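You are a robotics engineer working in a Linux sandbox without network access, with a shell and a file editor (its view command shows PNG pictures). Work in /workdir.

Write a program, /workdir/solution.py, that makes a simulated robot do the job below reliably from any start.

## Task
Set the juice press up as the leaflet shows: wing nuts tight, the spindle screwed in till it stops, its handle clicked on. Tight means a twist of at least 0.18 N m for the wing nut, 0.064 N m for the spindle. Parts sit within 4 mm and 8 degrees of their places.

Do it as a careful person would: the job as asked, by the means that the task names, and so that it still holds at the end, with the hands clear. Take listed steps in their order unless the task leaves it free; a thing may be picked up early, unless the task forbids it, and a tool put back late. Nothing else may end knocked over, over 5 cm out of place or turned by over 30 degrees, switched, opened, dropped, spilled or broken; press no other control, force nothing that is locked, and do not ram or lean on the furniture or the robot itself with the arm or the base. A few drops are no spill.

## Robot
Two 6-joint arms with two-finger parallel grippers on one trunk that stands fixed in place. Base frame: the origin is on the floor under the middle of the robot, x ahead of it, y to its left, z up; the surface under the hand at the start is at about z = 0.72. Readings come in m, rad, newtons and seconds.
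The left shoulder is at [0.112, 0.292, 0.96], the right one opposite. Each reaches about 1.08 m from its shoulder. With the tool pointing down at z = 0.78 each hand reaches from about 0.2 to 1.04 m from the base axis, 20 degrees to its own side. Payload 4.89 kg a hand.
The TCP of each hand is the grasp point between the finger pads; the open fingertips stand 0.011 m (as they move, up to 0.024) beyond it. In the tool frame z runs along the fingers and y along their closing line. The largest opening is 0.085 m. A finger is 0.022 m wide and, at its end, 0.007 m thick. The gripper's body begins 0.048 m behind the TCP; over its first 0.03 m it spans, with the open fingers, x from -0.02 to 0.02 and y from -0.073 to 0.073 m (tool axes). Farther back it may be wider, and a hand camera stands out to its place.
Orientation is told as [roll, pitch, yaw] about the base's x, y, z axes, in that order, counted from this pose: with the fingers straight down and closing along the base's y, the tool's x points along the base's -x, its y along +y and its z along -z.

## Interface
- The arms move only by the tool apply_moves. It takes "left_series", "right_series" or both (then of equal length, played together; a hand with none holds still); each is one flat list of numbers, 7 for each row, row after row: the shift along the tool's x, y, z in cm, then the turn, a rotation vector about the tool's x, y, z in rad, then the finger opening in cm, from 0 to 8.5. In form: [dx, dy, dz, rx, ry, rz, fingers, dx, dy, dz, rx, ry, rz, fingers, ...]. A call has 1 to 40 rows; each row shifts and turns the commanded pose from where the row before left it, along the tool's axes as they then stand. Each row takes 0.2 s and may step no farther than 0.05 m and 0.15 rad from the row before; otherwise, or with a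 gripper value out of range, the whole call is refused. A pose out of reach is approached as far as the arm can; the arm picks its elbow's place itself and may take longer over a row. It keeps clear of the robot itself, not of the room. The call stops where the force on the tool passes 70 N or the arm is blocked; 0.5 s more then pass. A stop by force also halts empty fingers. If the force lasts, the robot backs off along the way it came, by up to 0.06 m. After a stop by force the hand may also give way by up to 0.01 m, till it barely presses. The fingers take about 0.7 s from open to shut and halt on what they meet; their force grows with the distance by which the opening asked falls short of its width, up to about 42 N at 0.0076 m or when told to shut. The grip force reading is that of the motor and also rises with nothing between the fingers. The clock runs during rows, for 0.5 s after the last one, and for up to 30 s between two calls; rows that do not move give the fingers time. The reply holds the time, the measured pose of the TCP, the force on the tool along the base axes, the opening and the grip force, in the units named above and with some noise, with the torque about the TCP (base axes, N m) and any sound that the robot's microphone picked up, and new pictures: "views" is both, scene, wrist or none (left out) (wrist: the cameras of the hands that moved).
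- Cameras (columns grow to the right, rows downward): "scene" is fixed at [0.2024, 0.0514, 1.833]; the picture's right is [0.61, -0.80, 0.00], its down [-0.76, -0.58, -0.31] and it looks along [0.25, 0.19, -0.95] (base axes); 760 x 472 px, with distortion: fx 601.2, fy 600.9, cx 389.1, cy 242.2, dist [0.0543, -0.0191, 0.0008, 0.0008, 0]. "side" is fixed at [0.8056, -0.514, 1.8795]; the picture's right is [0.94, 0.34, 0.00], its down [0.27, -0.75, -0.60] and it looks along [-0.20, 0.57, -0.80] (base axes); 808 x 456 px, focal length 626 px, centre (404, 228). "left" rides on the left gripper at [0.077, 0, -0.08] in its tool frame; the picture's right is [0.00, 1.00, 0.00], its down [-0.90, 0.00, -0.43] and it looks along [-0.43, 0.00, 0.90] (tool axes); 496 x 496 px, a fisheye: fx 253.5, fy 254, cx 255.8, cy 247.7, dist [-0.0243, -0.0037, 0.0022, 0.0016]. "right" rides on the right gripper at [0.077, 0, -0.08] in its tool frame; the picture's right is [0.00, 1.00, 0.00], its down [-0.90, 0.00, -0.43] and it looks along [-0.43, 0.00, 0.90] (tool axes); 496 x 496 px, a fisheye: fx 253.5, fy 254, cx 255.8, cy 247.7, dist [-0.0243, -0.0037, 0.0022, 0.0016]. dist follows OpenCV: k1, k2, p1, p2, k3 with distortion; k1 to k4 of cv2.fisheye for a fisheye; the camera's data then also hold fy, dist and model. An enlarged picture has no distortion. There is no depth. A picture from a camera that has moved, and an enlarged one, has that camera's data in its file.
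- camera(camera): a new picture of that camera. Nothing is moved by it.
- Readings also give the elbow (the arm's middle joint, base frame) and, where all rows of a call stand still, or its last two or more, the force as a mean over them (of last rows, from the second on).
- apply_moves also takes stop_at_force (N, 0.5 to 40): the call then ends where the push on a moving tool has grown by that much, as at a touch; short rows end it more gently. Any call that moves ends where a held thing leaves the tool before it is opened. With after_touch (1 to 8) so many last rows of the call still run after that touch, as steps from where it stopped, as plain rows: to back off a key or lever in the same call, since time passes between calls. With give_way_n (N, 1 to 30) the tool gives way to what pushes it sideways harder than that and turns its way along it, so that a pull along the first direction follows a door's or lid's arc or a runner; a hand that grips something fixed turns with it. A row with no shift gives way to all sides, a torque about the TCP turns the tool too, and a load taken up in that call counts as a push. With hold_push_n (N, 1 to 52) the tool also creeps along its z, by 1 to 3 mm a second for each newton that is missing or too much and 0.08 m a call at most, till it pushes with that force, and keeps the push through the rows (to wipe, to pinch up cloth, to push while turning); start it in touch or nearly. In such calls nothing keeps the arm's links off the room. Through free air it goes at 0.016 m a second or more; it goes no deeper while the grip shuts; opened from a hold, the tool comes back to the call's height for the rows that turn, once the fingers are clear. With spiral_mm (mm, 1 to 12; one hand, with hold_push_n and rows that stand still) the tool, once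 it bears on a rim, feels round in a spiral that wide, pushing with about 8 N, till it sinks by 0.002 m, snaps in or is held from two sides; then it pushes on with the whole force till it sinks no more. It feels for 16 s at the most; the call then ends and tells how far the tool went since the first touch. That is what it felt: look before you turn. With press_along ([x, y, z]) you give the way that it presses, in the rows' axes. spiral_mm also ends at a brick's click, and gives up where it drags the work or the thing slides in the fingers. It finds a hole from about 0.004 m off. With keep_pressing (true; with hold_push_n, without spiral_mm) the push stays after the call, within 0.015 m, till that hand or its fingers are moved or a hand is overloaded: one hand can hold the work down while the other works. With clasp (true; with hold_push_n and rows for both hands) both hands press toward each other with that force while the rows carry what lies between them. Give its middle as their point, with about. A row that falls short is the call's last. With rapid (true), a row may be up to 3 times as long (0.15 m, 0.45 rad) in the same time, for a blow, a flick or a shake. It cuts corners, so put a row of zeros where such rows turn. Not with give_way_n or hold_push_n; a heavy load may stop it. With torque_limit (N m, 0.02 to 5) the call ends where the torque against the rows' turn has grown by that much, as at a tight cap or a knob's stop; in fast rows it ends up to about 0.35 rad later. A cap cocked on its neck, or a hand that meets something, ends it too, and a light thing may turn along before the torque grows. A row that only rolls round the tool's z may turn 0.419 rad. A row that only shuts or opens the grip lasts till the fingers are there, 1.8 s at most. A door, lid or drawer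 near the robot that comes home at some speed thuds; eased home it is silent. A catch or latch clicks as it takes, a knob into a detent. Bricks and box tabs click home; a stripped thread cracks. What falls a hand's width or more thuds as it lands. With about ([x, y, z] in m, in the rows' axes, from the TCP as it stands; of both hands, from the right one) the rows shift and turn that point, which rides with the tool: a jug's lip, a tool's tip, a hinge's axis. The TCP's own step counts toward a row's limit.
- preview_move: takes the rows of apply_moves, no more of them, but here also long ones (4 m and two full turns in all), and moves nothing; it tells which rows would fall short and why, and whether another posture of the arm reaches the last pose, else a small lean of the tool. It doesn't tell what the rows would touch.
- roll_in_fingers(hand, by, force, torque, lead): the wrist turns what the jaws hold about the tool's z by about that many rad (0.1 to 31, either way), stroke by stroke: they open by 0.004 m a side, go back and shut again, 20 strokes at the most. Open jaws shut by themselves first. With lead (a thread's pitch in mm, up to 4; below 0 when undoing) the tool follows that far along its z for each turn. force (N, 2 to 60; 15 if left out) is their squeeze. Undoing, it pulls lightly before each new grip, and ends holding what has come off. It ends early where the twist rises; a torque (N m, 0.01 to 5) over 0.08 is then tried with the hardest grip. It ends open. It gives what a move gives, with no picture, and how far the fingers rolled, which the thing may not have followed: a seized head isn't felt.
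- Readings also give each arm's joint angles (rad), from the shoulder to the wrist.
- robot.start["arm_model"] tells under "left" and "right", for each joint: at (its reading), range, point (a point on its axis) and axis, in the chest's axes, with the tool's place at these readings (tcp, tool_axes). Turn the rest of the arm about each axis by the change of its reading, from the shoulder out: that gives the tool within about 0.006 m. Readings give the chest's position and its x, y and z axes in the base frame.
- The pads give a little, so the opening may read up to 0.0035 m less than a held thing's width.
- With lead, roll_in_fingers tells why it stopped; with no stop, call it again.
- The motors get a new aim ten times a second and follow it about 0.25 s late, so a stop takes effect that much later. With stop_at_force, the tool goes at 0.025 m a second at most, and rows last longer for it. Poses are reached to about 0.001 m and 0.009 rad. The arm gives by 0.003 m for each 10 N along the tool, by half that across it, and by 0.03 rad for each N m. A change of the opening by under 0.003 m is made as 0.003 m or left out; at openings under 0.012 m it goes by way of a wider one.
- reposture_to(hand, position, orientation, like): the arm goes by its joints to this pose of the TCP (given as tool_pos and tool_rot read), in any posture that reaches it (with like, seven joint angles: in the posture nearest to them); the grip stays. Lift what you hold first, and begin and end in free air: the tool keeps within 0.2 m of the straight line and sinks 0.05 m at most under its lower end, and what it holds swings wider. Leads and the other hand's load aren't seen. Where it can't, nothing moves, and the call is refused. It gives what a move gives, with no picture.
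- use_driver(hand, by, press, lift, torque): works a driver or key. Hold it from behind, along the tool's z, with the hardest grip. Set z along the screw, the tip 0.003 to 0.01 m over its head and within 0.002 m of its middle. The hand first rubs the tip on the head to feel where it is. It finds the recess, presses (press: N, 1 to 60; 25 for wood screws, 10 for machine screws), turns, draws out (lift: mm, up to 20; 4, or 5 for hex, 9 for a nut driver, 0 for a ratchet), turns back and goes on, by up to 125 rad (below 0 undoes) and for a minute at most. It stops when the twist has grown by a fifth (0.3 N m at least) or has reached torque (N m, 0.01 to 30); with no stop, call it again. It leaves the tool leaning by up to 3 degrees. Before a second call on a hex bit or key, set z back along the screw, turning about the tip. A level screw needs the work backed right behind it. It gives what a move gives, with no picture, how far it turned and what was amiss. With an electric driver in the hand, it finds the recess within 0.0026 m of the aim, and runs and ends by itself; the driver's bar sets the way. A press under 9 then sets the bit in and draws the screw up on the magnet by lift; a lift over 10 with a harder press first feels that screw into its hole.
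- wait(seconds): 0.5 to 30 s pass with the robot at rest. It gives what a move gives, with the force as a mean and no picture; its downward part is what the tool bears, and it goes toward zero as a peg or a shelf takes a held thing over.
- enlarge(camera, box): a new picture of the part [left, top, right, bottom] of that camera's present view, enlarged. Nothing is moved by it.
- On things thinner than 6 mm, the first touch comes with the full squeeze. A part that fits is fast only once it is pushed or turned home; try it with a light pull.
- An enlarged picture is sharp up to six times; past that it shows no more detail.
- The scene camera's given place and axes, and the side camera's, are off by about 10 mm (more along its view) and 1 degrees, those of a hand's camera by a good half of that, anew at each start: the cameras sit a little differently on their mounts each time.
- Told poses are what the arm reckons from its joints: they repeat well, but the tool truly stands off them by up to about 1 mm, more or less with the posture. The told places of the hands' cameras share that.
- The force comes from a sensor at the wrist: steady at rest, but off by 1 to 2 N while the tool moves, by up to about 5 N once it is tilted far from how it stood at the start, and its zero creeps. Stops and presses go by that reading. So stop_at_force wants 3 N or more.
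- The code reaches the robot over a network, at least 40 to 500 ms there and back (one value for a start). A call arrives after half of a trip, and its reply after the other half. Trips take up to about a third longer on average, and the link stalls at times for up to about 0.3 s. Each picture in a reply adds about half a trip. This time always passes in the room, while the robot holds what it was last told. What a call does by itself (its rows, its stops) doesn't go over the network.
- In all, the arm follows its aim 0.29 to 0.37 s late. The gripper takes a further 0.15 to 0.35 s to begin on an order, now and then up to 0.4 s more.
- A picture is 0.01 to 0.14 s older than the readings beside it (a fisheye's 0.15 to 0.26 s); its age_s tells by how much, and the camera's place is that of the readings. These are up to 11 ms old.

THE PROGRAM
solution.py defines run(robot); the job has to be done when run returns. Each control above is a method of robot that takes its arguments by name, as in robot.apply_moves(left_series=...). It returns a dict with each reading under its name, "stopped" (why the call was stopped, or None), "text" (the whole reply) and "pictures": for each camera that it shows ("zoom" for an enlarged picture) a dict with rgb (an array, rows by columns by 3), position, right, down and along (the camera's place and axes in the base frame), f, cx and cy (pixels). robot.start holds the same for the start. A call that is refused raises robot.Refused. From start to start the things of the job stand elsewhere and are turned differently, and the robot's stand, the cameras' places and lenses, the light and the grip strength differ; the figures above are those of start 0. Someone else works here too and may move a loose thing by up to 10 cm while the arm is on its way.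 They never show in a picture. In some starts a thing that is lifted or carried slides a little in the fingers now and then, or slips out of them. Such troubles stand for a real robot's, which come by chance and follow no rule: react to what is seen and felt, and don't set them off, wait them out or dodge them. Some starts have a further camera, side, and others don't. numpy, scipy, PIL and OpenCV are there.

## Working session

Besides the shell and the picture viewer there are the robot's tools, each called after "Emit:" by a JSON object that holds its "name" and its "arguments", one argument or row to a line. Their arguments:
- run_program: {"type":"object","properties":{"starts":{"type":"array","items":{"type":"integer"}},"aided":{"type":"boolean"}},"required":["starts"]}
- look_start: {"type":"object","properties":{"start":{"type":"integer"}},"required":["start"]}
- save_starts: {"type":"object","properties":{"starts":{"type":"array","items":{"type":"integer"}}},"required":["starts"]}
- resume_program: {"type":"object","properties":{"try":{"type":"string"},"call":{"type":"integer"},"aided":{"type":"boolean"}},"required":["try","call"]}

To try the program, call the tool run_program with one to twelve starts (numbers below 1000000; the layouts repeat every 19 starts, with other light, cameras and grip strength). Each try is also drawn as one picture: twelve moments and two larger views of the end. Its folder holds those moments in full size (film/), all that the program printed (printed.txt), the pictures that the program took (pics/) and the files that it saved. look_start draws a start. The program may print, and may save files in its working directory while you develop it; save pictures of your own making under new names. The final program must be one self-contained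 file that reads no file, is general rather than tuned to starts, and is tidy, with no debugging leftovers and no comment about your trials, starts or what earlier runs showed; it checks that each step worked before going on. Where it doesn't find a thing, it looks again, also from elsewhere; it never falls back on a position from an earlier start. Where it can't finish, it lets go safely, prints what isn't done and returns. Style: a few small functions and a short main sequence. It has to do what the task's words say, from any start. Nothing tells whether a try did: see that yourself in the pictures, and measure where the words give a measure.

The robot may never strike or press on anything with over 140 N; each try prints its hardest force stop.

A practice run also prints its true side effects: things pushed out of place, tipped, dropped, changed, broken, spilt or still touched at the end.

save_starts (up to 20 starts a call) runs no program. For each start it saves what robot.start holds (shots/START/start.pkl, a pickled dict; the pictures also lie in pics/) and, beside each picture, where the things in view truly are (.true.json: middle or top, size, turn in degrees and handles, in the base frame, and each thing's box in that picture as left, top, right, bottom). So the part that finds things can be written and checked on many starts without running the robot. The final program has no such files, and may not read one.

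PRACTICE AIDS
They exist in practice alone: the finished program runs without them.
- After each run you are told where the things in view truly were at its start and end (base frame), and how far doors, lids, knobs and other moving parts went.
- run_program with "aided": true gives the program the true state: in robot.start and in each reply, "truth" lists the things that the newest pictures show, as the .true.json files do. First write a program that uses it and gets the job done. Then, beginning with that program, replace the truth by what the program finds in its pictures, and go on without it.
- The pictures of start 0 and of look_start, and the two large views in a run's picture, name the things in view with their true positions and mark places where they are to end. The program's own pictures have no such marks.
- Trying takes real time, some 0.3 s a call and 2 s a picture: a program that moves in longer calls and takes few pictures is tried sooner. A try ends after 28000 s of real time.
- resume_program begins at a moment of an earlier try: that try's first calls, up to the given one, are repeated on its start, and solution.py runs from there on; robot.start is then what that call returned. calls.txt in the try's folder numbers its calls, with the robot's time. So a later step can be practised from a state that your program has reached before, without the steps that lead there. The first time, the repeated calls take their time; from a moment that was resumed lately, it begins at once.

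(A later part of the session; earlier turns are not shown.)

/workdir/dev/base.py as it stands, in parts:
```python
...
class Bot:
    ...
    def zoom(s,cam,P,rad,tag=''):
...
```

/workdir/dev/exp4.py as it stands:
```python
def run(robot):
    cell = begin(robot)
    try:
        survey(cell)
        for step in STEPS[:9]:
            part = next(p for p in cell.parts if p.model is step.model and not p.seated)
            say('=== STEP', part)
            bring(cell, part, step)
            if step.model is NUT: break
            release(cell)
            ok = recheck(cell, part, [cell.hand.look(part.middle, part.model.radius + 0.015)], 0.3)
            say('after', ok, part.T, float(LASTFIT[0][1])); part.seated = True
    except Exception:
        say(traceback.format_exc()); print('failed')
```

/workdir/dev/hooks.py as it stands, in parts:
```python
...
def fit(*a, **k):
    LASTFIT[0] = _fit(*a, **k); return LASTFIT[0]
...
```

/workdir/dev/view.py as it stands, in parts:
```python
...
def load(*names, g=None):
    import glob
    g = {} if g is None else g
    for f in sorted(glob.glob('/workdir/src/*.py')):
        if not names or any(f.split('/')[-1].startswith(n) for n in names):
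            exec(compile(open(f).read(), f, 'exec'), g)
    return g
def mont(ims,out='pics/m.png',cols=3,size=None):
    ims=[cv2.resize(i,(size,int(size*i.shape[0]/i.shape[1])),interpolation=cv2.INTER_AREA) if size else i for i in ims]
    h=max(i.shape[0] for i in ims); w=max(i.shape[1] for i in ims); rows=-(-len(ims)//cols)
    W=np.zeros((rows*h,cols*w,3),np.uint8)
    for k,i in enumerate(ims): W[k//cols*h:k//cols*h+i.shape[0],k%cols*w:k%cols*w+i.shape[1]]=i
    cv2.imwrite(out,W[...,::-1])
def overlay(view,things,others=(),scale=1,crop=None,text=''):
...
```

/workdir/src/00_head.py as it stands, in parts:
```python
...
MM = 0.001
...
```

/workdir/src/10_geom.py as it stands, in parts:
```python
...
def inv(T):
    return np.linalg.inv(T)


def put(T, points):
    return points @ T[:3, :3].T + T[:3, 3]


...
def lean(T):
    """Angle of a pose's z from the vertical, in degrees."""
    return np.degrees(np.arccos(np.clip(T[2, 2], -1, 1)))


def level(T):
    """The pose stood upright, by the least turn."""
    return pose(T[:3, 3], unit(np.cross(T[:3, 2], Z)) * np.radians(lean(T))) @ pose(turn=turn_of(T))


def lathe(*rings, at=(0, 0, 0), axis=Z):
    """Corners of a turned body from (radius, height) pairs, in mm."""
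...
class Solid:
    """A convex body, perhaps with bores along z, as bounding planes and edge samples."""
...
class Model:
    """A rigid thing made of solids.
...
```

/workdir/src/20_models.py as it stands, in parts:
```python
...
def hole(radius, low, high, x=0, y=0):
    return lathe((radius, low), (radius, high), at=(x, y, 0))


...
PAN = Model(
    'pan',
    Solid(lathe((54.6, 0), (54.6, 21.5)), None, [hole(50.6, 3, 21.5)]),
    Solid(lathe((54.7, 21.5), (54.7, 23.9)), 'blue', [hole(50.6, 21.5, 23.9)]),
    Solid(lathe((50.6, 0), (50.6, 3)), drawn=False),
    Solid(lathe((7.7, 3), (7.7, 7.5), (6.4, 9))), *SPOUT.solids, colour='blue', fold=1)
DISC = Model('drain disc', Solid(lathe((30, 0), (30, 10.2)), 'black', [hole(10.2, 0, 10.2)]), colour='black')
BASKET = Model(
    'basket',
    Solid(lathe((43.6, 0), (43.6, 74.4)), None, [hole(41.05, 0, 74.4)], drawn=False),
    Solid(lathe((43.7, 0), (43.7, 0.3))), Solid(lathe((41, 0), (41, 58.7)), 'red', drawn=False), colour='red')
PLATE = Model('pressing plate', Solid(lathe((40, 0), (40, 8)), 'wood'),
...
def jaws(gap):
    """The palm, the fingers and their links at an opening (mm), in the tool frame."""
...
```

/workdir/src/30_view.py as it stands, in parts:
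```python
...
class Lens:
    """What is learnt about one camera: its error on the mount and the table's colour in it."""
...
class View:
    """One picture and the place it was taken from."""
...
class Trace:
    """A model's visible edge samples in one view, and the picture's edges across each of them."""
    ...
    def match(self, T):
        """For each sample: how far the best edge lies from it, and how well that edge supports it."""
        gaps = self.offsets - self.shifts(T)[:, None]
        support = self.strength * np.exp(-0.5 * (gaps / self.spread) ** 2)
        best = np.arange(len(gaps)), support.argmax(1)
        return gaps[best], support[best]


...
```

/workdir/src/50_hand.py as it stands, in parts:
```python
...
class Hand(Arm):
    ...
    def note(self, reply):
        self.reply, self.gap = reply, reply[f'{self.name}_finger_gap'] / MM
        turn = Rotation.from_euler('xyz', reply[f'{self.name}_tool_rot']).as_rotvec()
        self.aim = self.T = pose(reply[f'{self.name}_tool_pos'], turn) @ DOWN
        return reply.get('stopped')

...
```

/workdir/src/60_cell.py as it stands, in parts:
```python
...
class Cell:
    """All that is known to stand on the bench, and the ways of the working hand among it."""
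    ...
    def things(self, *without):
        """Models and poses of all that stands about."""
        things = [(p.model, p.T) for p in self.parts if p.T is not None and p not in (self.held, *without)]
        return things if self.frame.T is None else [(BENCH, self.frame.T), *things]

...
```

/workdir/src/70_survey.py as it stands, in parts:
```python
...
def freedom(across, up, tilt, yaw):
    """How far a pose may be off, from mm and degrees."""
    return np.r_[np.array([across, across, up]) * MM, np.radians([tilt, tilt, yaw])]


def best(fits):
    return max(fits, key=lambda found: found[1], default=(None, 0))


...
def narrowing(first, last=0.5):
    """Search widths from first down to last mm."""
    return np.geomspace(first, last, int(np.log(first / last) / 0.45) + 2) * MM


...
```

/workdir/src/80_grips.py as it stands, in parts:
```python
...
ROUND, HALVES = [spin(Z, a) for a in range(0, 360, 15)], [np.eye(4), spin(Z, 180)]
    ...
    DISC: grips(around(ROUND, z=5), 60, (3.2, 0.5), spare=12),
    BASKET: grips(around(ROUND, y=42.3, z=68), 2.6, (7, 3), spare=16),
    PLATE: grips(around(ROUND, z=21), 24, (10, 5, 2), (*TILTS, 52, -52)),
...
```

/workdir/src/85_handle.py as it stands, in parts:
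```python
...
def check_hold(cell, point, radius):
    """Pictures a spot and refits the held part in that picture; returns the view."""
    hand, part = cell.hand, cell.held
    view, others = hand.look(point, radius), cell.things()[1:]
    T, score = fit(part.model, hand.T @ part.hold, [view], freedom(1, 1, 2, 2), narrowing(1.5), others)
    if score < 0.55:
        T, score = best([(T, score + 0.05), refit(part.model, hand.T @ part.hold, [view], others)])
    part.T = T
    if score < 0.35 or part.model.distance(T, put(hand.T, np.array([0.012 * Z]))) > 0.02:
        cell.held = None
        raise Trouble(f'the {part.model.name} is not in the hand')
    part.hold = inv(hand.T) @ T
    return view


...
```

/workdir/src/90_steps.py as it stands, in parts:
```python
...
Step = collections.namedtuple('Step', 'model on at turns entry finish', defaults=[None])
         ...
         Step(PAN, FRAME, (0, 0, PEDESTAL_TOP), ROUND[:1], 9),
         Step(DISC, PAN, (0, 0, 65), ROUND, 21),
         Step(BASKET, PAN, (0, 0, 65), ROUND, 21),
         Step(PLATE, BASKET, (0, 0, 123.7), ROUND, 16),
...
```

```bash
cd /workdir && grep -v '^ \|^Trace\|^$' runs/008_start1/notes.txt | cut -c1-230; echo; for s in 0 7; do grep -v '^ \|^Trace\|^$' runs/008_start$s/notes.txt | cut -c1-230 | tail -14; echo; done
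```

```text
[20 36s]  calibrate left [0.625, 0.312, 0.72] 0.509 [-3.349, -1.923, -12.142]
[20 36s] survey missing [] cpu 27s
[20 36s] === STEP beaker
[24 66s] find beaker <-188.9,184.6,0.5 l0.0 y0> 0.593
[26 69s] approach Grip(w44 c0.0 tilt0) <-189.0,184.6,0.7 l0.0 y-0> 0.603 lean 0
[29 78s] close_on gap 43.2 F [0.8, 0.3, 0.3] off [0.5, -0.1, 0.3]
[31 81s] hold <-189.0,185.0,20.5 l0.4 y-0> moved [-0.6, -0.3, 0.0] [0.2, -0.3, 0.0] 0.611 gap 43.2 F [0.3, 0.6, -1.7]
[33 86s]  hold <-91.4,0.9,30.2 l0.7 y-75> moved [0.1, 0.3, -0.1] [-0.5, -0.2, 0.3] 0.581 gap 43.2 F [0.7, -0.6, 0.1]
[33 86s] carry <-90.6,0.1,12.1 l0.0 y-75> 0.452 lean 0
[35 91s] lower <-90.6,0.1,12.8 l0.2 y-75> gap 43.2 F [0.2, 0.3, 2.2]
[37 96s] release gap 52.0 F [0.6, 0.2, -0.7]
[38 96s] after True <-91.8,-0.1,13.4 l0.0 y-76> 0.725
[38 96s] === STEP pan
[42 104s] find pan <89.1,186.8,0.1 l0.0 y-5> 0.625
[44 112s] approach Grip(w4 c0.5 tilt0) <89.1,187.0,0.1 l0.0 y-5> 0.642 lean 0
[47 120s] close_on gap 3.7 F [-0.2, 0.3, 1.1] off [-0.1, -0.1, 0.7]
[49 123s] hold <88.8,188.0,19.9 l0.3 y-4> moved [-0.9, 0.4, -0.1] [-0.3, 0.1, -1.0] 0.686 gap 3.7 F [0.7, -0.2, -2.3]
[51 129s]  hold <-0.2,-0.3,85.5 l0.6 y0> moved [0.3, 0.1, 0.0] [-0.7, 0.1, -0.3] 0.714 gap 3.7 F [0.1, -0.1, -1.8]
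[51 129s] carry <-0.4,-0.0,62.0 l0.0 y-0> 0.505 lean 0
[53 134s] lower <-0.0,-0.3,62.8 l0.2 y0> gap 3.7 F [0.1, -0.3, 2.7]
[55 140s] release gap 12.0 F [0.2, 0.5, -0.2]
[56 140s] after True <-0.0,-0.3,62.3 l0.6 y-0> 0.79
[56 140s] === STEP drain disc
[60 149s] find drain disc <-24.0,-151.8,7.6 l0.0 y-1> 0.604
[62 155s] approach Grip(w60 c0.0 tilt0) <-23.9,-151.8,7.7 l0.0 y-1> 0.607 lean 0
[65 164s] close_on gap 59.1 F [0.3, 0.5, 0.2] off [0.9, 0.4, 0.8]
[67 166s] hold <-23.3,-151.7,27.9 l0.6 y-1> moved [-0.1, -0.9, -0.6] [0.2, -0.5, 0.2] 0.487 gap 59.1 F [0.3, -0.5, -1.1]
[69 175s]  hold <0.1,0.7,99.3 l0.5 y-60> moved [-0.0, 0.3, 0.5] [-0.2, 0.3, 0.1] 0.624 gap 59.1 F [0.4, -0.3, -0.2]
[69 175s] carry <-0.2,-0.7,65.0 l0.0 y-60> 0.757 lean 1
[71 181s]    ! apply_moves {'stop_at_force': 8} stopped in row 14 (left hand): the force on the tool changed by as much as was asked; the commanded pose now lies on the row's line, as far along as the tool got [] F [0.2, 0.2, 0.8]
[71 181s] lower <0.6,-0.5,65.6 l0.2 y-60> gap 59.1 F [0.2, 0.2, 0.8]
[73 186s] release gap 67.2 F [0.3, -0.2, -0.7]
[74 186s] after True <0.7,-0.3,65.8 l0.8 y-61> 0.66
[74 186s] === STEP basket
[78 193s] find basket <-230.1,32.0,-1.2 l0.0 y1> 0.692
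[80 196s] approach Grip(w2.6 c0.0 tilt0) <-230.2,32.1,-0.8 l0.0 y1> 0.607 lean 0
[83 204s] close_on gap 3.9 F [0.4, 0.3, -0.3] off [0.3, 0.1, 0.9]
[85 207s] hold <-228.5,39.1,14.4 l2.6 y1> moved [-4.3, 4.1, 4.4] [-2.3, -1.1, 0.1] 0.577 gap 3.9 F [0.6, 0.5, -4.4]
[87 212s]  hold <0.4,0.5,99.9 l0.1 y15> moved [-0.4, 0.2, 0.7] [0.0, 0.2, -0.3] 0.569 gap 3.9 F [0.5, 0.0, -3.9]
[87 212s] carry <-0.4,-0.3,65.0 l0.0 y15> 0.722 lean 2
[89 217s]    ! apply_moves {'stop_at_force': 8} stopped in row 12 (left hand): the force on the tool changed by as much as was asked; the commanded pose now lies on the row's line, as far along as the tool got [] F [-0.1, -0.2, -2
[90 224s]    ! apply_moves {'hold_push_n': 8, 'spiral_mm': 4} stopped in row 3 (left hand): it sank and bears again, or is held from two sides; the commanded pose is now the measured one [] F [-0.3, 1.0, -2.8] M [-0.09, 0.05, -0.0
[91 225s] lower <-3.1,3.3,65.0 l1.7 y15> gap 3.9 F [-0.4, 0.9, -3.0]
[93 231s] release gap 12.0 F [0.3, -0.2, -1.3]
[94 231s] after True <-1.0,-2.5,70.7 l0.6 y15> 0.966
[94 231s] === STEP pressing plate
[98 238s] find pressing plate <-62.5,206.0,0.9 l0.0 y1> 0.682
[100 241s] approach Grip(w24 c0.0 tilt0) <-62.3,205.9,0.6 l0.0 y2> 0.682 lean 0
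[103 249s] close_on gap 23.7 F [0.1, 0.4, 0.3] off [0.5, 0.0, 1.3]
[105 252s] hold <-62.3,205.7,20.0 l0.5 y2> moved [-0.0, -0.1, -0.2] [0.0, 0.5, -0.4] 0.68 gap 23.7 F [0.2, 0.3, -1.2]
[107 258s]  hold <-1.9,-2.6,154.2 l0.1 y-45> moved [0.5, 0.5, 0.2] [0.2, -0.1, -0.0] 0.739 gap 23.7 F [0.5, 0.4, -1.0]
[107 258s] carry <-1.4,-2.0,123.7 l0.0 y-45> 0.845 lean 0
[109 263s]    ! apply_moves {'stop_at_force': 8} stopped in row 10 (left hand): the force on the tool changed by as much as was asked; the commanded pose now lies on the row's line, as far along as the tool got [] F [-0.1, -0.1, 1
[110 280s]    ! apply_moves {'hold_push_n': 8, 'spiral_mm': 4} None [] F [-1.3, 0.0, 7.1] M [-0.02, -0.02, 0.02]
[111 282s]    ! apply_moves {'stop_at_force': 8} stopped in row 4 (left hand): the force on the tool changed by as much as was asked; the commanded pose now lies on the row's line, as far along as the tool got [] F [-0.7, 0.1, 1.6
[111 282s]  lower TROUBLE the pressing plate did not go down into its place
[111 282s] Traceback (most recent call last):
<run_path>.Trouble: the pressing plate did not go down into its place

[74 196s] after True <1.7,-0.3,66.3 l0.5 y75> 0.727
[74 196s] === STEP basket
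[78 204s] find basket <-251.0,53.9,-1.1 l0.0 y-0> 0.708
[80 208s] approach Grip(w2.6 c0.5 tilt12) <-251.1,53.8,-0.8 l0.0 y-0> 0.756 lean 12
[83 217s] close_on gap 4.0 F [-0.7, -0.3, 0.6] off [0.1, 0.3, -0.6]
[85 220s] hold <-250.9,55.6,22.0 l0.9 y-0> moved [1.8, 1.2, -2.2] [-0.9, -0.5, -0.2] 0.837 gap 4.0 F [0.2, 0.1, -3.8]
[87 225s]  hold <0.2,-2.3,99.6 l1.2 y30> moved [-0.2, -0.5, 0.3] [1.1, 0.0, 0.1] 0.656 gap 4.5 F [0.3, -0.6, -3.3]
[87 225s] carry <1.8,-0.7,65.0 l0.0 y30> 0.787 lean 12
[89 230s]    ! apply_moves {'stop_at_force': 8} stopped in row 11 (left hand): the force on the tool changed by as much as was asked; the commanded pose now lies on the row's line, as far along as the tool got [] F [0.3, -0.9, -1.
[90 248s]    ! apply_moves {'hold_push_n': 8, 'spiral_mm': 4} None [] F [-2.0, -0.5, 4.0] M [-0.02, 0.11, -0.06]
[91 249s]    ! apply_moves {'stop_at_force': 8} stopped in row 4 (left hand): the force on the tool changed by as much as was asked; the commanded pose now lies on the row's line, as far along as the tool got [] F [0.3, -1.3, 0.1]
[91 249s]  lower TROUBLE the basket did not go down into its place
[91 249s] Traceback (most recent call last):
<run_path>.Trouble: the basket did not go down into its place

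[74 188s] after True <0.5,-1.2,66.2 l0.7 y75> 0.692
[74 188s] === STEP basket
[78 196s] find basket <-154.6,171.2,-1.3 l0.0 y-1> 0.733
[80 199s] approach Grip(w2.6 c0.0 tilt0) <-154.7,171.2,-1.0 l0.0 y-0> 0.693 lean 0
[83 207s] close_on gap 3.8 F [-0.2, 1.4, 0.1] off [-0.4, 0.1, 0.6]
[85 210s] hold <-155.1,169.8,18.5 l0.4 y-0> moved [-0.3, -0.7, 0.1] [0.3, -0.0, -0.0] 0.685 gap 3.8 F [-1.0, 0.9, -3.9]
[87 216s]  hold <-1.1,-1.2,100.7 l0.7 y0> moved [0.1, -0.9, -0.6] [0.6, -0.0, -0.1] 0.876 gap 3.8 F [-0.3, 0.4, -3.2]
[87 216s] carry <1.1,-0.6,65.0 l0.0 y0> 0.751 lean 0
[89 221s]    ! apply_moves {'stop_at_force': 8} stopped in row 13 (left hand): the force on the tool changed by as much as was asked; the commanded pose now lies on the row's line, as far along as the tool got [] F [-0.7, 1.2, -1.
[90 238s]    ! apply_moves {'hold_push_n': 8, 'spiral_mm': 4} None [] F [1.7, 1.3, 3.6] M [-0.27, -0.33, -0.05]
[91 240s]    ! apply_moves {'stop_at_force': 8} stopped in row 4 (left hand): the force on the tool changed by as much as was asked; the commanded pose now lies on the row's line, as far along as the tool got [] F [0.9, 1.7, -1.0]
[91 240s]  lower TROUBLE the basket did not go down into its place
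[91 240s] Traceback (most recent call last):
<run_path>.Trouble: the basket did not go down into its place
```

View /workdir/runs/008_start1/film.png

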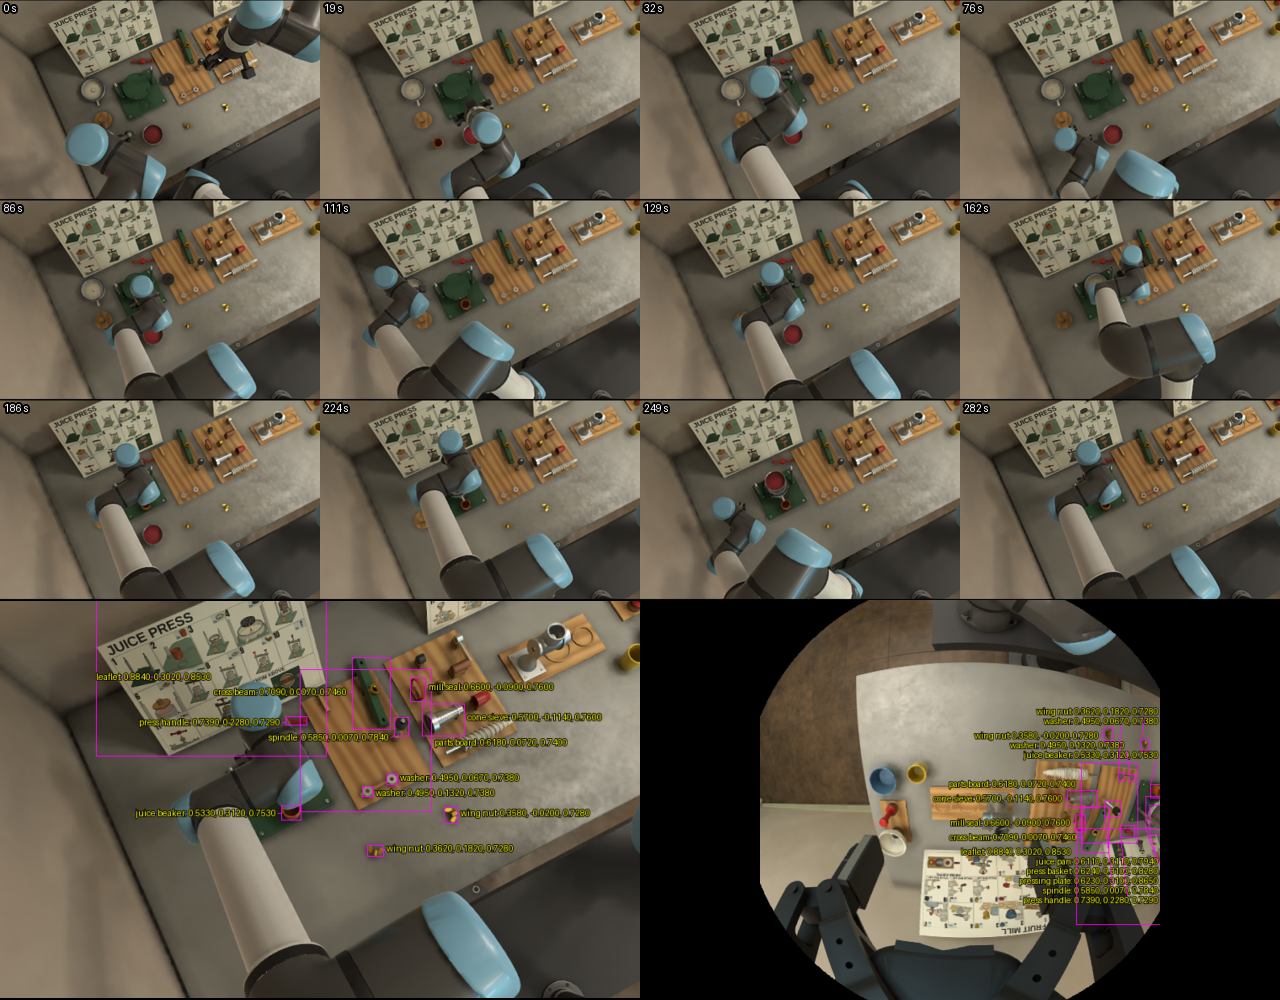

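```bash
cd /workdir && python - <<'E'
import glob,cv2,numpy as np
for d in ('002_start6','003_start0','004_start9'):
    print(d,[(f.split('/')[-1][:-4],cv2.imread(f).shape[:2]) for f in sorted(glob.glob(f'runs/{d}/pics/*zoom.png'))][:14])
E
cat dev/exp1.py | head -30
```

```text
002_start6 [('001_zoom', (473, 760)), ('004_zoom', (496, 496)), ('005_zoom', (496, 496)), ('006_zoom', (496, 496)), ('008_zoom', (473, 760)), ('009_zoom', (473, 760)), ('010_zoom', (473, 760)), ('011_zoom', (473, 760)), ('012_zoom', (473, 760)), ('013_zoom', (473, 760))]
003_start0 [('006_zoom', (496, 496)), ('011_zoom', (496, 496)), ('016_zoom', (496, 496)), ('023_zoom', (496, 496)), ('029_zoom', (496, 496)), ('036_zoom', (496, 496)), ('040_zoom', (496, 496)), ('043_zoom', (496, 496)), ('047_zoom', (496, 496)), ('051_zoom', (496, 496)), ('054_zoom', (496, 496)), ('058_zoom', (496, 496)), ('062_zoom', (496, 496)), ('065_zoom', (496, 496))]
004_start9 [('013_zoom', (496, 496)), ('016_zoom', (496, 496)), ('020_zoom', (496, 496)), ('024_zoom', (496, 496)), ('027_zoom', (496, 496)), ('031_zoom', (496, 496)), ('035_zoom', (496, 496)), ('038_zoom', (496, 496)), ('042_zoom', (496, 496)), ('046_zoom', (496, 496)), ('049_zoom', (496, 496)), ('053_zoom', (496, 496)), ('057_zoom', (496, 496)), ('060_zoom', (496, 496))]
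def run(robot):
    b=Bot(robot)
    b.go('right',[.45,-.45,1.1],DOWN)
    # frame
    C=np.array([.58,.27,.78])
    for yaw,lean in ((0,0.),(0,.9),(-1.57,.45),(1.57,.45),(3.0,0.2)):
        p,R=view_pose(C,.36,yaw,lean)
        if yaw==3.0: b.go('left',[.55,.27,1.1],rot('z',2.2)@DOWN)
        if yaw==1.57: b.go('left',[.55,.27,1.1],DOWN)
        b.go('left',p,R); b.wait(1); b.snap('left','frame'); b.zoom('left',C,.15,'frame')
    b.go('left',[.55,.27,1.1],rot('z',1.5)@DOWN)
    b.go('left',[.45,.27,1.1],DOWN)
    for name,P,rad,d in (('beaker',[.422,.456,.741],.035,.22),('basket',[.324,.316,.757],.065,.24),('disc',[.379,.183,.725],.04,.22),('washer',[.445,.05,.738],.055,.22),('spindle',[.535,-.043,.784],.07,.26),('nut',[.563,-.079,.736],.035,.3),('beam',[.69,.022,.751],.105,.28),('nut',[.68,.162,.728],.035,.35),('handle',[.678,.264,.729],.06,.38),('pan',[.624,.44,.732],.08,.36)):
        for lean in (0,.75):
            if lean and name in('nut','handle','pan','beam'): continue
            p,R=view_pose(P,d,0,lean)
            if p[2]<.88: p[2]=.88
            if name in('spindle','nut','beam','handle','pan'): p[2]=max(p[2],1.0)
            b.go('left',p,R); b.wait(.5); b.zoom('left',P,rad,name)
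        b.save()
    b.go('left',[.3,.42,1.1],DOWN)
    for name,P,rad in (('frame',[.58,.27,.82],.14),('spindle',[.535,-.043,.784],.07),('pan',[.624,.44,.732],.07),('handle',[.678,.24,.729],.07),('beam',[.69,.022,.751],.1),('plate',[.552,.585,.736],.07)):
        for c in('scene','side'): b.zoom(c,P,rad,name)
    b.save()
```

```bash
cd /workdir && cat > /tmp/t.py <<'E'
import sys; sys.path.insert(0,'dev')
from view import *
ims=[cv2.imread(f'runs/002_start6/pics/{n}_zoom.png')[...,::-1] for n in('008','009','010','011','012','013')]
mont(ims,cols=2,size=640)
E
python /tmp/t.py
```

```text
(no output)
```

View /workdir/pics/m.png

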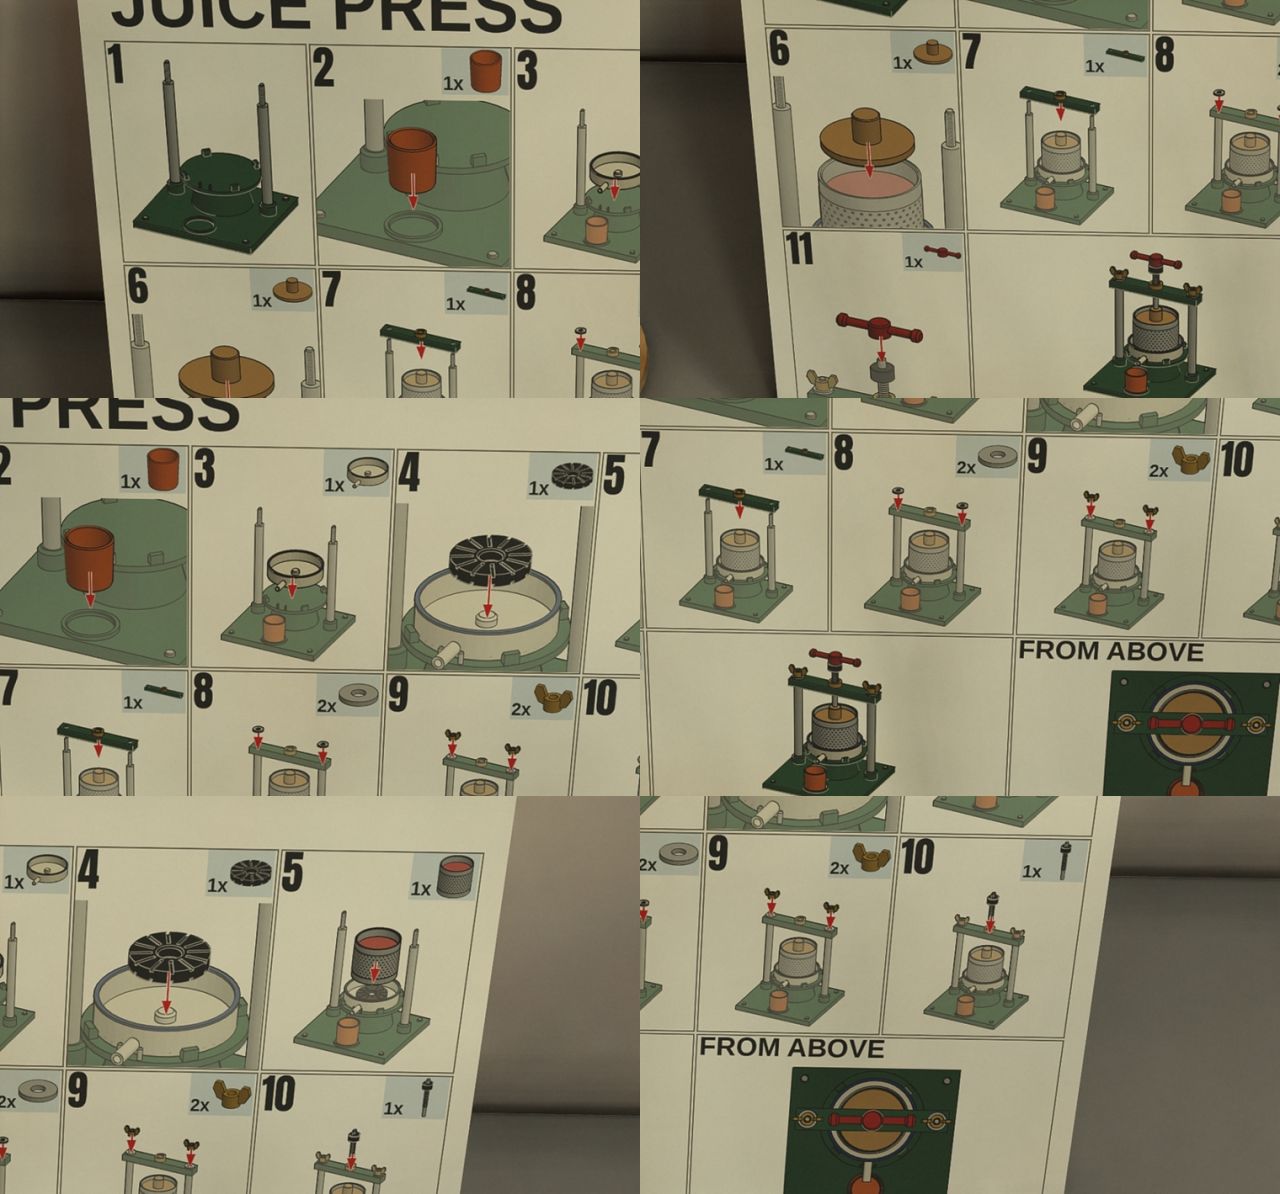

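```bash
cd /workdir && cat > /tmp/t.py <<'E'
import sys; sys.path.insert(0,'dev')
from view import *
im=cv2.imread(f'runs/002_start6/pics/011_zoom.png')[...,::-1]
a=cv2.resize(im[80:280,30:190],None,fx=4,fy=4,interpolation=cv2.INTER_CUBIC); b=cv2.resize(im[273:473,140:310],None,fx=4,fy=4,interpolation=cv2.INTER_CUBIC)
mont([np.clip(x*1.3,0,255).astype(np.uint8) for x in (a,b)],cols=2)
E
python /tmp/t.py
```

```text
(no output)
```

View /workdir/pics/m.png

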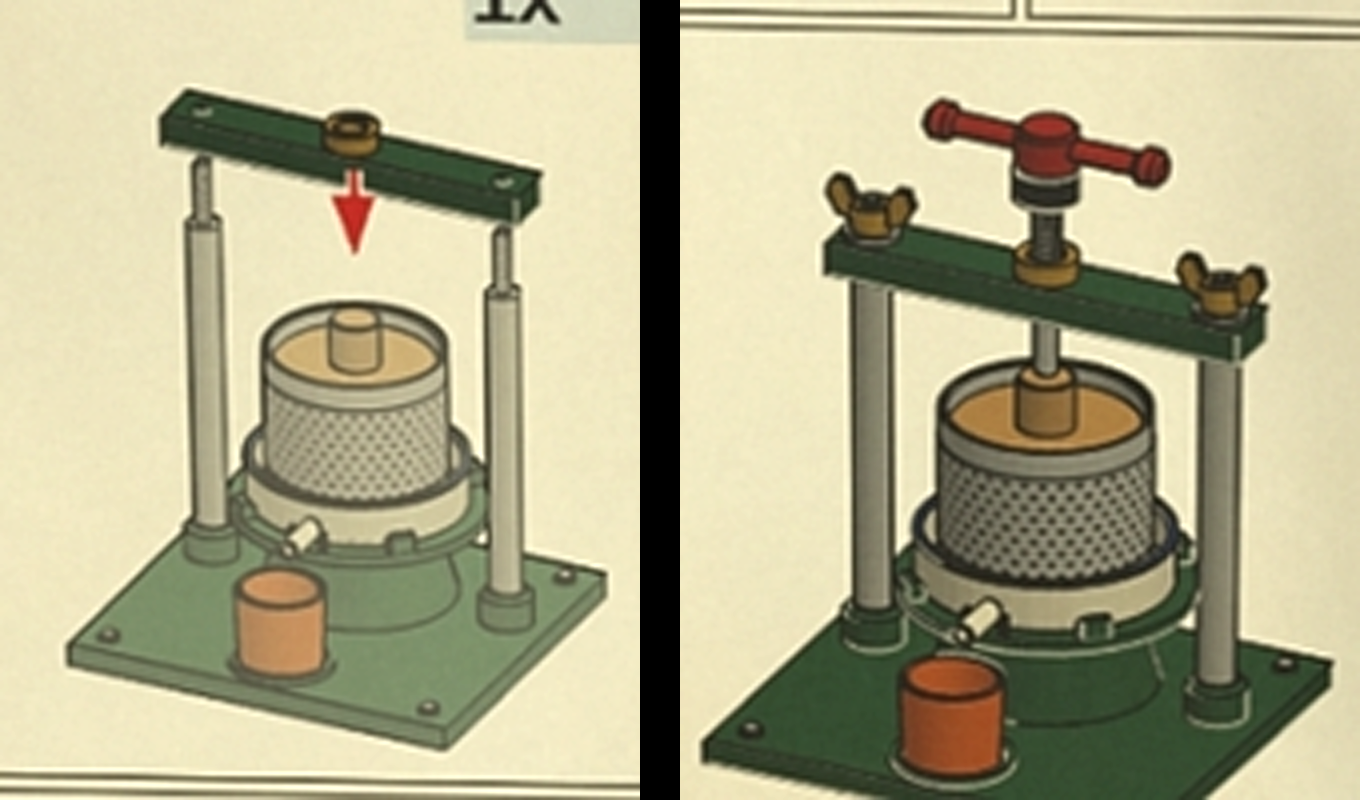

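```bash
cd /workdir && cat > dev/replay.py <<'E'
import sys,pickle,time,json,glob; sys.path.insert(0,'/workdir/dev')
from view import *
g=load(); globals().update({k:v for k,v in g.items() if not k.startswith('__')})
np.set_printoptions(precision=2,suppress=True,linewidth=200)
def stream(p):
    with open(p,'rb') as f:
        while True:
            try: yield pickle.load(f)
            except EOFError: return
class Run:
    def __init__(s,d):
        s.d=d=(glob.glob(f'/workdir/runs/{d}')+glob.glob(f'/workdir/runs/{d}*'))[0]; s.log={c:(n,k,r) for c,n,k,r in stream(d+'/log.pkl')}; s.rec=list(stream(d+'/rec.pkl'))
        s.start=dict(s.log[0][2]); s.start['pictures']={c:s.dec(p) for c,p in s.start['pictures'].items()}
        s.looks={c:k for c,t,k in s.rec if t=='look'}
        if 'state' in s.rec[-1][2] or any('state' in k for k in s.looks.values()):
            st=[k['state'] for c,t,k in s.rec if 'state' in k][-1]; s.F=st['parts'][0][0]; s.lenses={}
            for n,h in st['hands'].items():
                s.start['pictures'].setdefault(n,dict(h[4],rgb=np.full((496,496,3),128,np.uint8)))
                s.lenses[n]=L=Lens(s.start['pictures'][n]); L.error,L.table=h[:2]
            s.lens=s.lenses['left']; return
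        s.lens=Lens(s.start['pictures']['left']); s.lenses={'left':s.lens}
        for c,t,k in s.rec:
            if t=='survey': s.F=k['F']; s.lens.error=k['error']
            if t=='truth': s.truth=k['truth']
    def dec(s,p): return dict(p,rgb=cv2.imdecode(p['rgb'],1))
    def view(s,c):
        k=s.looks[c]; p=s.dec(list(s.log[c][2]['pictures'].values())[0]); v=View(p,s.lenses[k.get('side','left')],[(jaws(round(k['gap'])),k['T'])]); v.call=c; v.tool=k['T']; return v
    def survey(s):
        e=[c for c,t,k in s.rec if t=='survey'][0]; return [s.view(c) for c in s.looks if c<=e][1:]
    def get(s,tag): return [(c,k) for c,t,k in s.rec if t==tag]
    def state(s,c,after=False):
        r=[k['state'] for cc,t,k in s.rec if cc<=c and 'state' in k and (after or cc<c or t=='look' or c not in s.looks)]; return r[-1]
    def cell(s,c,after=False):
        class Rb: start=s.start
        cell=Cell(Rb); st=s.state(c,after)
        for p,x in zip(cell.parts,st['parts']): p.T,p.hold,p.seated=x
        for h in (cell.left,cell.right):
            h.lens=s.lenses[h.name]; h.mount,h.opening=st['hands'][h.name][2:4]
            h.note([r for cc,(n,k,r) in s.log.items() if cc<=c and 'left_tool_pos' in r][-1])
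        cell.held=None if st['held'] is None else cell.parts[st['held']]; cell.hand=getattr(cell,st['hand']); return cell
    def fmt(s,x):
        if x is None: return 'None'
        L=inv(s.F)@x; return f"<{L[0,3]*1e3:.1f},{L[1,3]*1e3:.1f},{L[2,3]*1e3:.1f} l{lean(L):.1f} y{np.degrees(np.arctan2(L[1,0],L[0,0])):.0f}>"
E
cat > /tmp/t.py <<'E'
exec(open('/workdir/dev/replay.py').read())
ims=[]
for s,cs in((1,(80,85,87)),(7,(80,85,87))):
    R=Run(f'008_start{s}')
    for c in cs:
        cell=R.cell(c); v=R.view(c); p=cell.parts[4]; T=cell.hand.T@p.hold if cell.held else p.T
        T2,sc=fit(BASKET,T,[v],freedom(1,1,2,2),narrowing(1.5),cell.things(p)[1:]); print(s,c,R.fmt(T),R.fmt(T2),sc)
        ims.append(overlay(v,[(BASKET,T)],scale=430/496))
mont(ims)
E
python /tmp/t.py
```

```text
1 80 <-230.1,32.0,-1.2 l0.0 y1> <-229.2,33.9,-1.4 l1.5 y1> 0.5830253575472096
1 85 <-229.9,31.7,18.7 l0.4 y1> <-229.0,33.9,18.5 l1.9 y1> 0.4266124606343622
1 87 <0.4,0.3,100.6 l0.2 y15> <0.4,0.5,99.9 l0.1 y15> 0.5689586332396991
7 80 <-154.6,171.2,-1.3 l0.0 y-1> <-154.9,171.2,-0.5 l0.4 y-1> 0.7583521200682585
7 85 <-154.7,170.7,18.5 l0.1 y-0> <-155.1,169.8,18.5 l0.4 y-0> 0.6849747628667843
7 87 <-0.2,-0.4,100.0 l0.2 y0> <-1.1,-1.2,100.7 l0.7 y0> 0.8762199712321854
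```

View /workdir/pics/m.png

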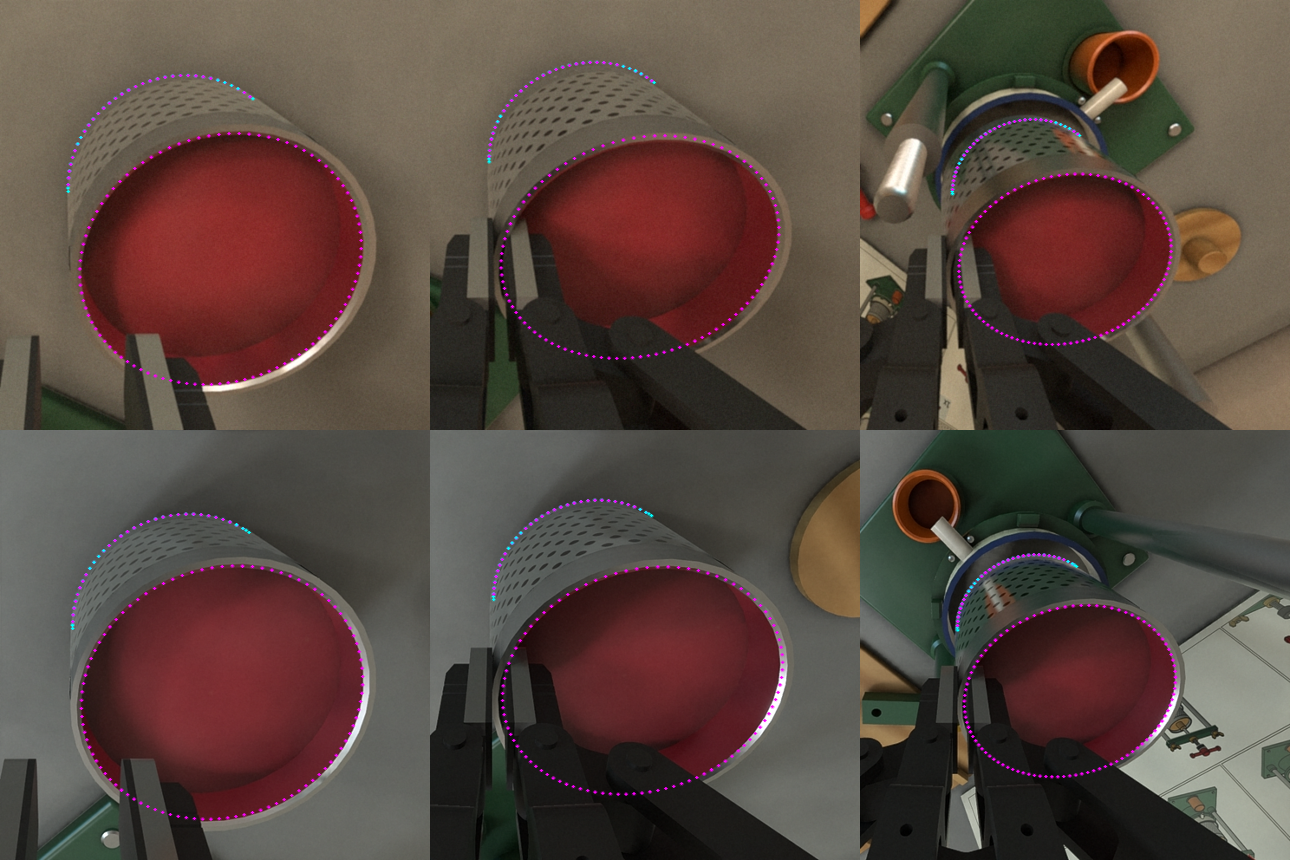

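```bash
cd /workdir && cat > /tmp/t.py <<'E'
exec(open('/workdir/dev/replay.py').read())
data=[]
for s in (0,1,7,9):
    R=Run(f'008_start{s}'); cs=[c for c in R.looks if 75<=c<=80]; cell=R.cell(81); T=level(cell.parts[4].T); T[2,3]=R.F[2,3]
    data.append((T,[R.view(c) for c in cs]))
def ring(r,z): return Solid(lathe((r,z-.2),(r,z)))
def offsets(model,T,V):
    out=[]
    for v in V:
        t=Trace(model,T,v,.8*MM,[]); gp,su=t.match(T); sc=v.data['f']/np.linalg.norm(put(T,t.edges[:,:3])-v.eye,axis=1)
        out.append((gp/sc*1000,su,t))
    return out
for h in (73.5,74,74.5,75,75.5):
  for ri in (40.4,40.7,41,41.3):
    M=Model('b',Solid(lathe((43.6,0),(43.6,h)),None,[hole(ri,0,h)],drawn=False),Solid(lathe((ri-.05,0),(ri-.05,58.7)),'red',drawn=False))
    print(h,ri,np.round([fit(M,T,V,freedom(2,0,0,0),narrowing(1.5,.3))[1] for T,V in data],2),end=' | ')
  print()
for ro in (43.2,43.5,43.8,44.1,44.4):
    M=Model('b',Solid(lathe((ro,62),(ro,74.5))))
    print('outer',ro,np.round([fit(M,T,V,freedom(2,0,0,0),narrowing(1,.3))[1] for T,V in data],2))
for ro in (42.6,42.9,43.2,43.5,43.8,44.1):
    M=Model('b',Solid(lathe((ro,0),(ro,74.5)),None,[hole(40.9,0,74.5)],drawn=False),Solid(lathe((ro+.05,0),(ro+.05,.3))),Solid(lathe((40.8,0),(40.8,58.7)),'red',drawn=False))
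    print('foot',ro,np.round([fit(M,T,V,freedom(2,0,0,0),narrowing(1,.3))[1] for T,V in data],2))
R=Run('008_start1'); ims=[cv2.resize(R.view(c).rgb[y:y+200,x:x+200],None,fx=3,fy=3,interpolation=cv2.INTER_CUBIC) for c,x,y in((85,60,60),(85,250,120))]; mont(ims,cols=2)
E
OMP_NUM_THREADS=1 python /tmp/t.py
```

```text
73.5 40.4 [0.37 0.41 0.39 0.35] | 73.5 40.7 [0.59 0.68 0.57 0.45] | 73.5 41 [0.8  0.79 0.79 0.61] | 73.5 41.3 [0.6  0.65 0.67 0.66] | 
74 40.4 [0.4  0.46 0.44 0.34] | 74 40.7 [0.71 0.74 0.66 0.51] | 74 41 [0.78 0.75 0.74 0.62] | 74 41.3 [0.62 0.63 0.61 0.66] | 
74.5 40.4 [0.51 0.52 0.5  0.43] | 74.5 40.7 [0.76 0.74 0.67 0.58] | 74.5 41 [0.65 0.63 0.61 0.61] | 74.5 41.3 [0.57 0.59 0.6  0.63] | 
75 40.4 [0.6  0.57 0.52 0.49] | 75 40.7 [0.7  0.68 0.59 0.6 ] | 75 41 [0.53 0.63 0.56 0.59] | 75 41.3 [0.61 0.52 0.56 0.61] | 
75.5 40.4 [0.62 0.59 0.52 0.52] | 75.5 40.7 [0.58 0.56 0.49 0.55] | 75.5 41 [0.45 0.55 0.52 0.57] | 75.5 41.3 [0.62 0.48 0.51 0.57] | 
outer 43.2 [0.45 0.31 0.39 0.38]
outer 43.5 [0.42 0.38 0.42 0.39]
outer 43.8 [0.44 0.37 0.38 0.38]
outer 44.1 [0.57 0.34 0.5  0.38]
outer 44.4 [0.51 0.36 0.49 0.39]
foot 42.6 [0.49 0.46 0.44 0.43]
foot 42.9 [0.49 0.46 0.48 0.49]
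foot 43.2 [0.55 0.47 0.5  0.53]
foot 43.5 [0.64 0.5  0.52 0.56]
foot 43.8 [0.68 0.52 0.58 0.61]
foot 44.1 [0.66 0.5  0.59 0.58]
```

View /workdir/pics/m.png

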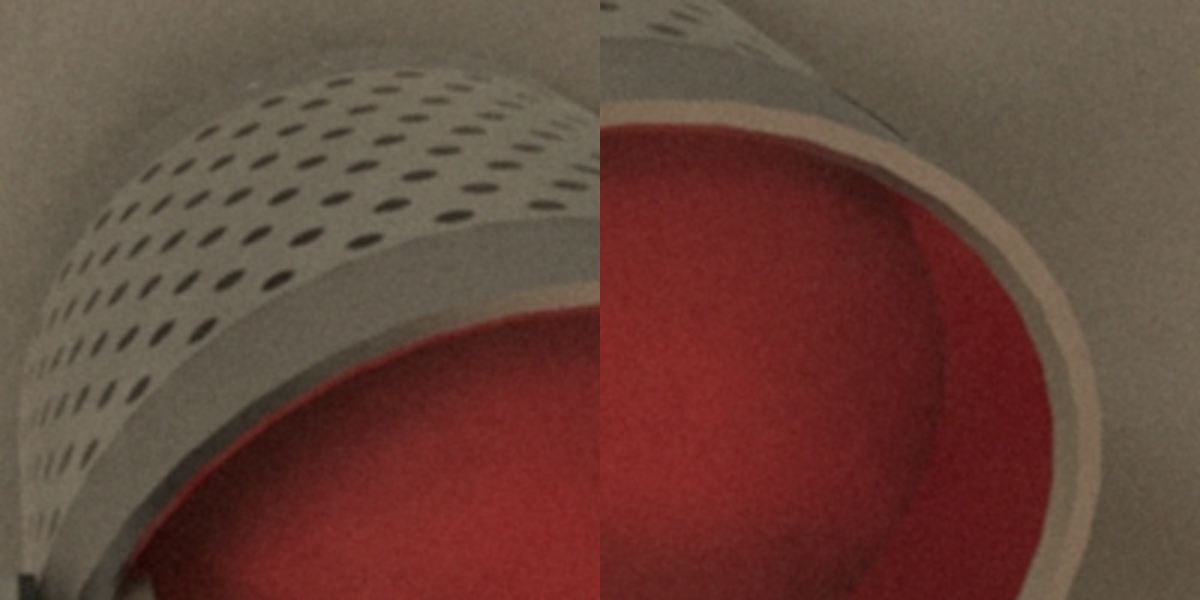

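```bash
cd /workdir && python - <<'E'
s=open('src/20_models.py').read()
s=s.replace("""    Solid(lathe((43.6, 0), (43.6, 74.4)), None, [hole(41.05, 0, 74.4)], drawn=False),
    Solid(lathe((43.7, 0), (43.7, 0.3))), Solid(lathe((41, 0), (41, 58.7)), 'red', drawn=False), colour='red')""","""    Solid(lathe((43.8, 0), (43.8, 73.5)), None, [hole(41, 0, 73.5)], drawn=False),
    Solid(lathe((43.9, 0), (43.9, 0.3))), Solid(lathe((40.9, 0), (40.9, 58.7)), 'red', drawn=False), colour='red')""")
open('src/20_models.py','w').write(s)
s=open('src/80_grips.py').read()
s=s.replace("y=42.3, z=68), 2.6,","y=42.8, z=68), 4,")
open('src/80_grips.py','w').write(s)
s=open('src/90_steps.py').read()
s=s.replace("Step(DISC, PAN, (0, 0, 65), ROUND, 21)","Step(DISC, PAN, (0, 0, 66), ROUND, 20)").replace("Step(BASKET, PAN, (0, 0, 65), ROUND, 21)","Step(BASKET, PAN, (0, 0, 71.3), ROUND, 15)").replace("123.7","129.6")
open('src/90_steps.py','w').write(s)
s=open('src/85_handle.py').read()
s=s.replace("freedom(1, 1, 2, 2), narrowing(1.5), others)\n    if score < 0.55:\n        T, score = best([(T, score + 0.05)","freedom(1, 0.3, 2, 2), narrowing(1.5), others)\n    if score < 0.55:\n        T, score = best([(T, score + 0.1)")
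open('src/85_handle.py','w').write(s)
s=open('dev/exp4.py').read()
s=s.replace("part = next(p for p in cell.parts if p.model is step.model and not p.seated)","part = min((p for p in cell.parts if p.model is step.model and not p.seated), key=lambda p: p.T is None)")
open('dev/exp4.py','w').write(s)
E
cat > dev/n.sh <<'E'
#!/bin/bash
# usage: n.sh run [from-pattern] [lines]
sed -n "/${2:-.}/,\$p" /workdir/runs/$1/notes.txt | grep -v '^ \|^Trace\|^$' | sed -E "s/stopped in row ([0-9]+) \((left|right) hand\): /row \1: /; s/the force on the tool changed by as much as was asked/FORCE/; s/; the commanded pose [a-z' ,]*//; s/apply_moves //; s/'//g; s/, /,/g" | cut -c1-${W:-190} | head -${3:-200}
E
chmod +x dev/n.sh; python dev/build.py dev/hooks.py dev/exp4.py
```

```text
1358 lines
```

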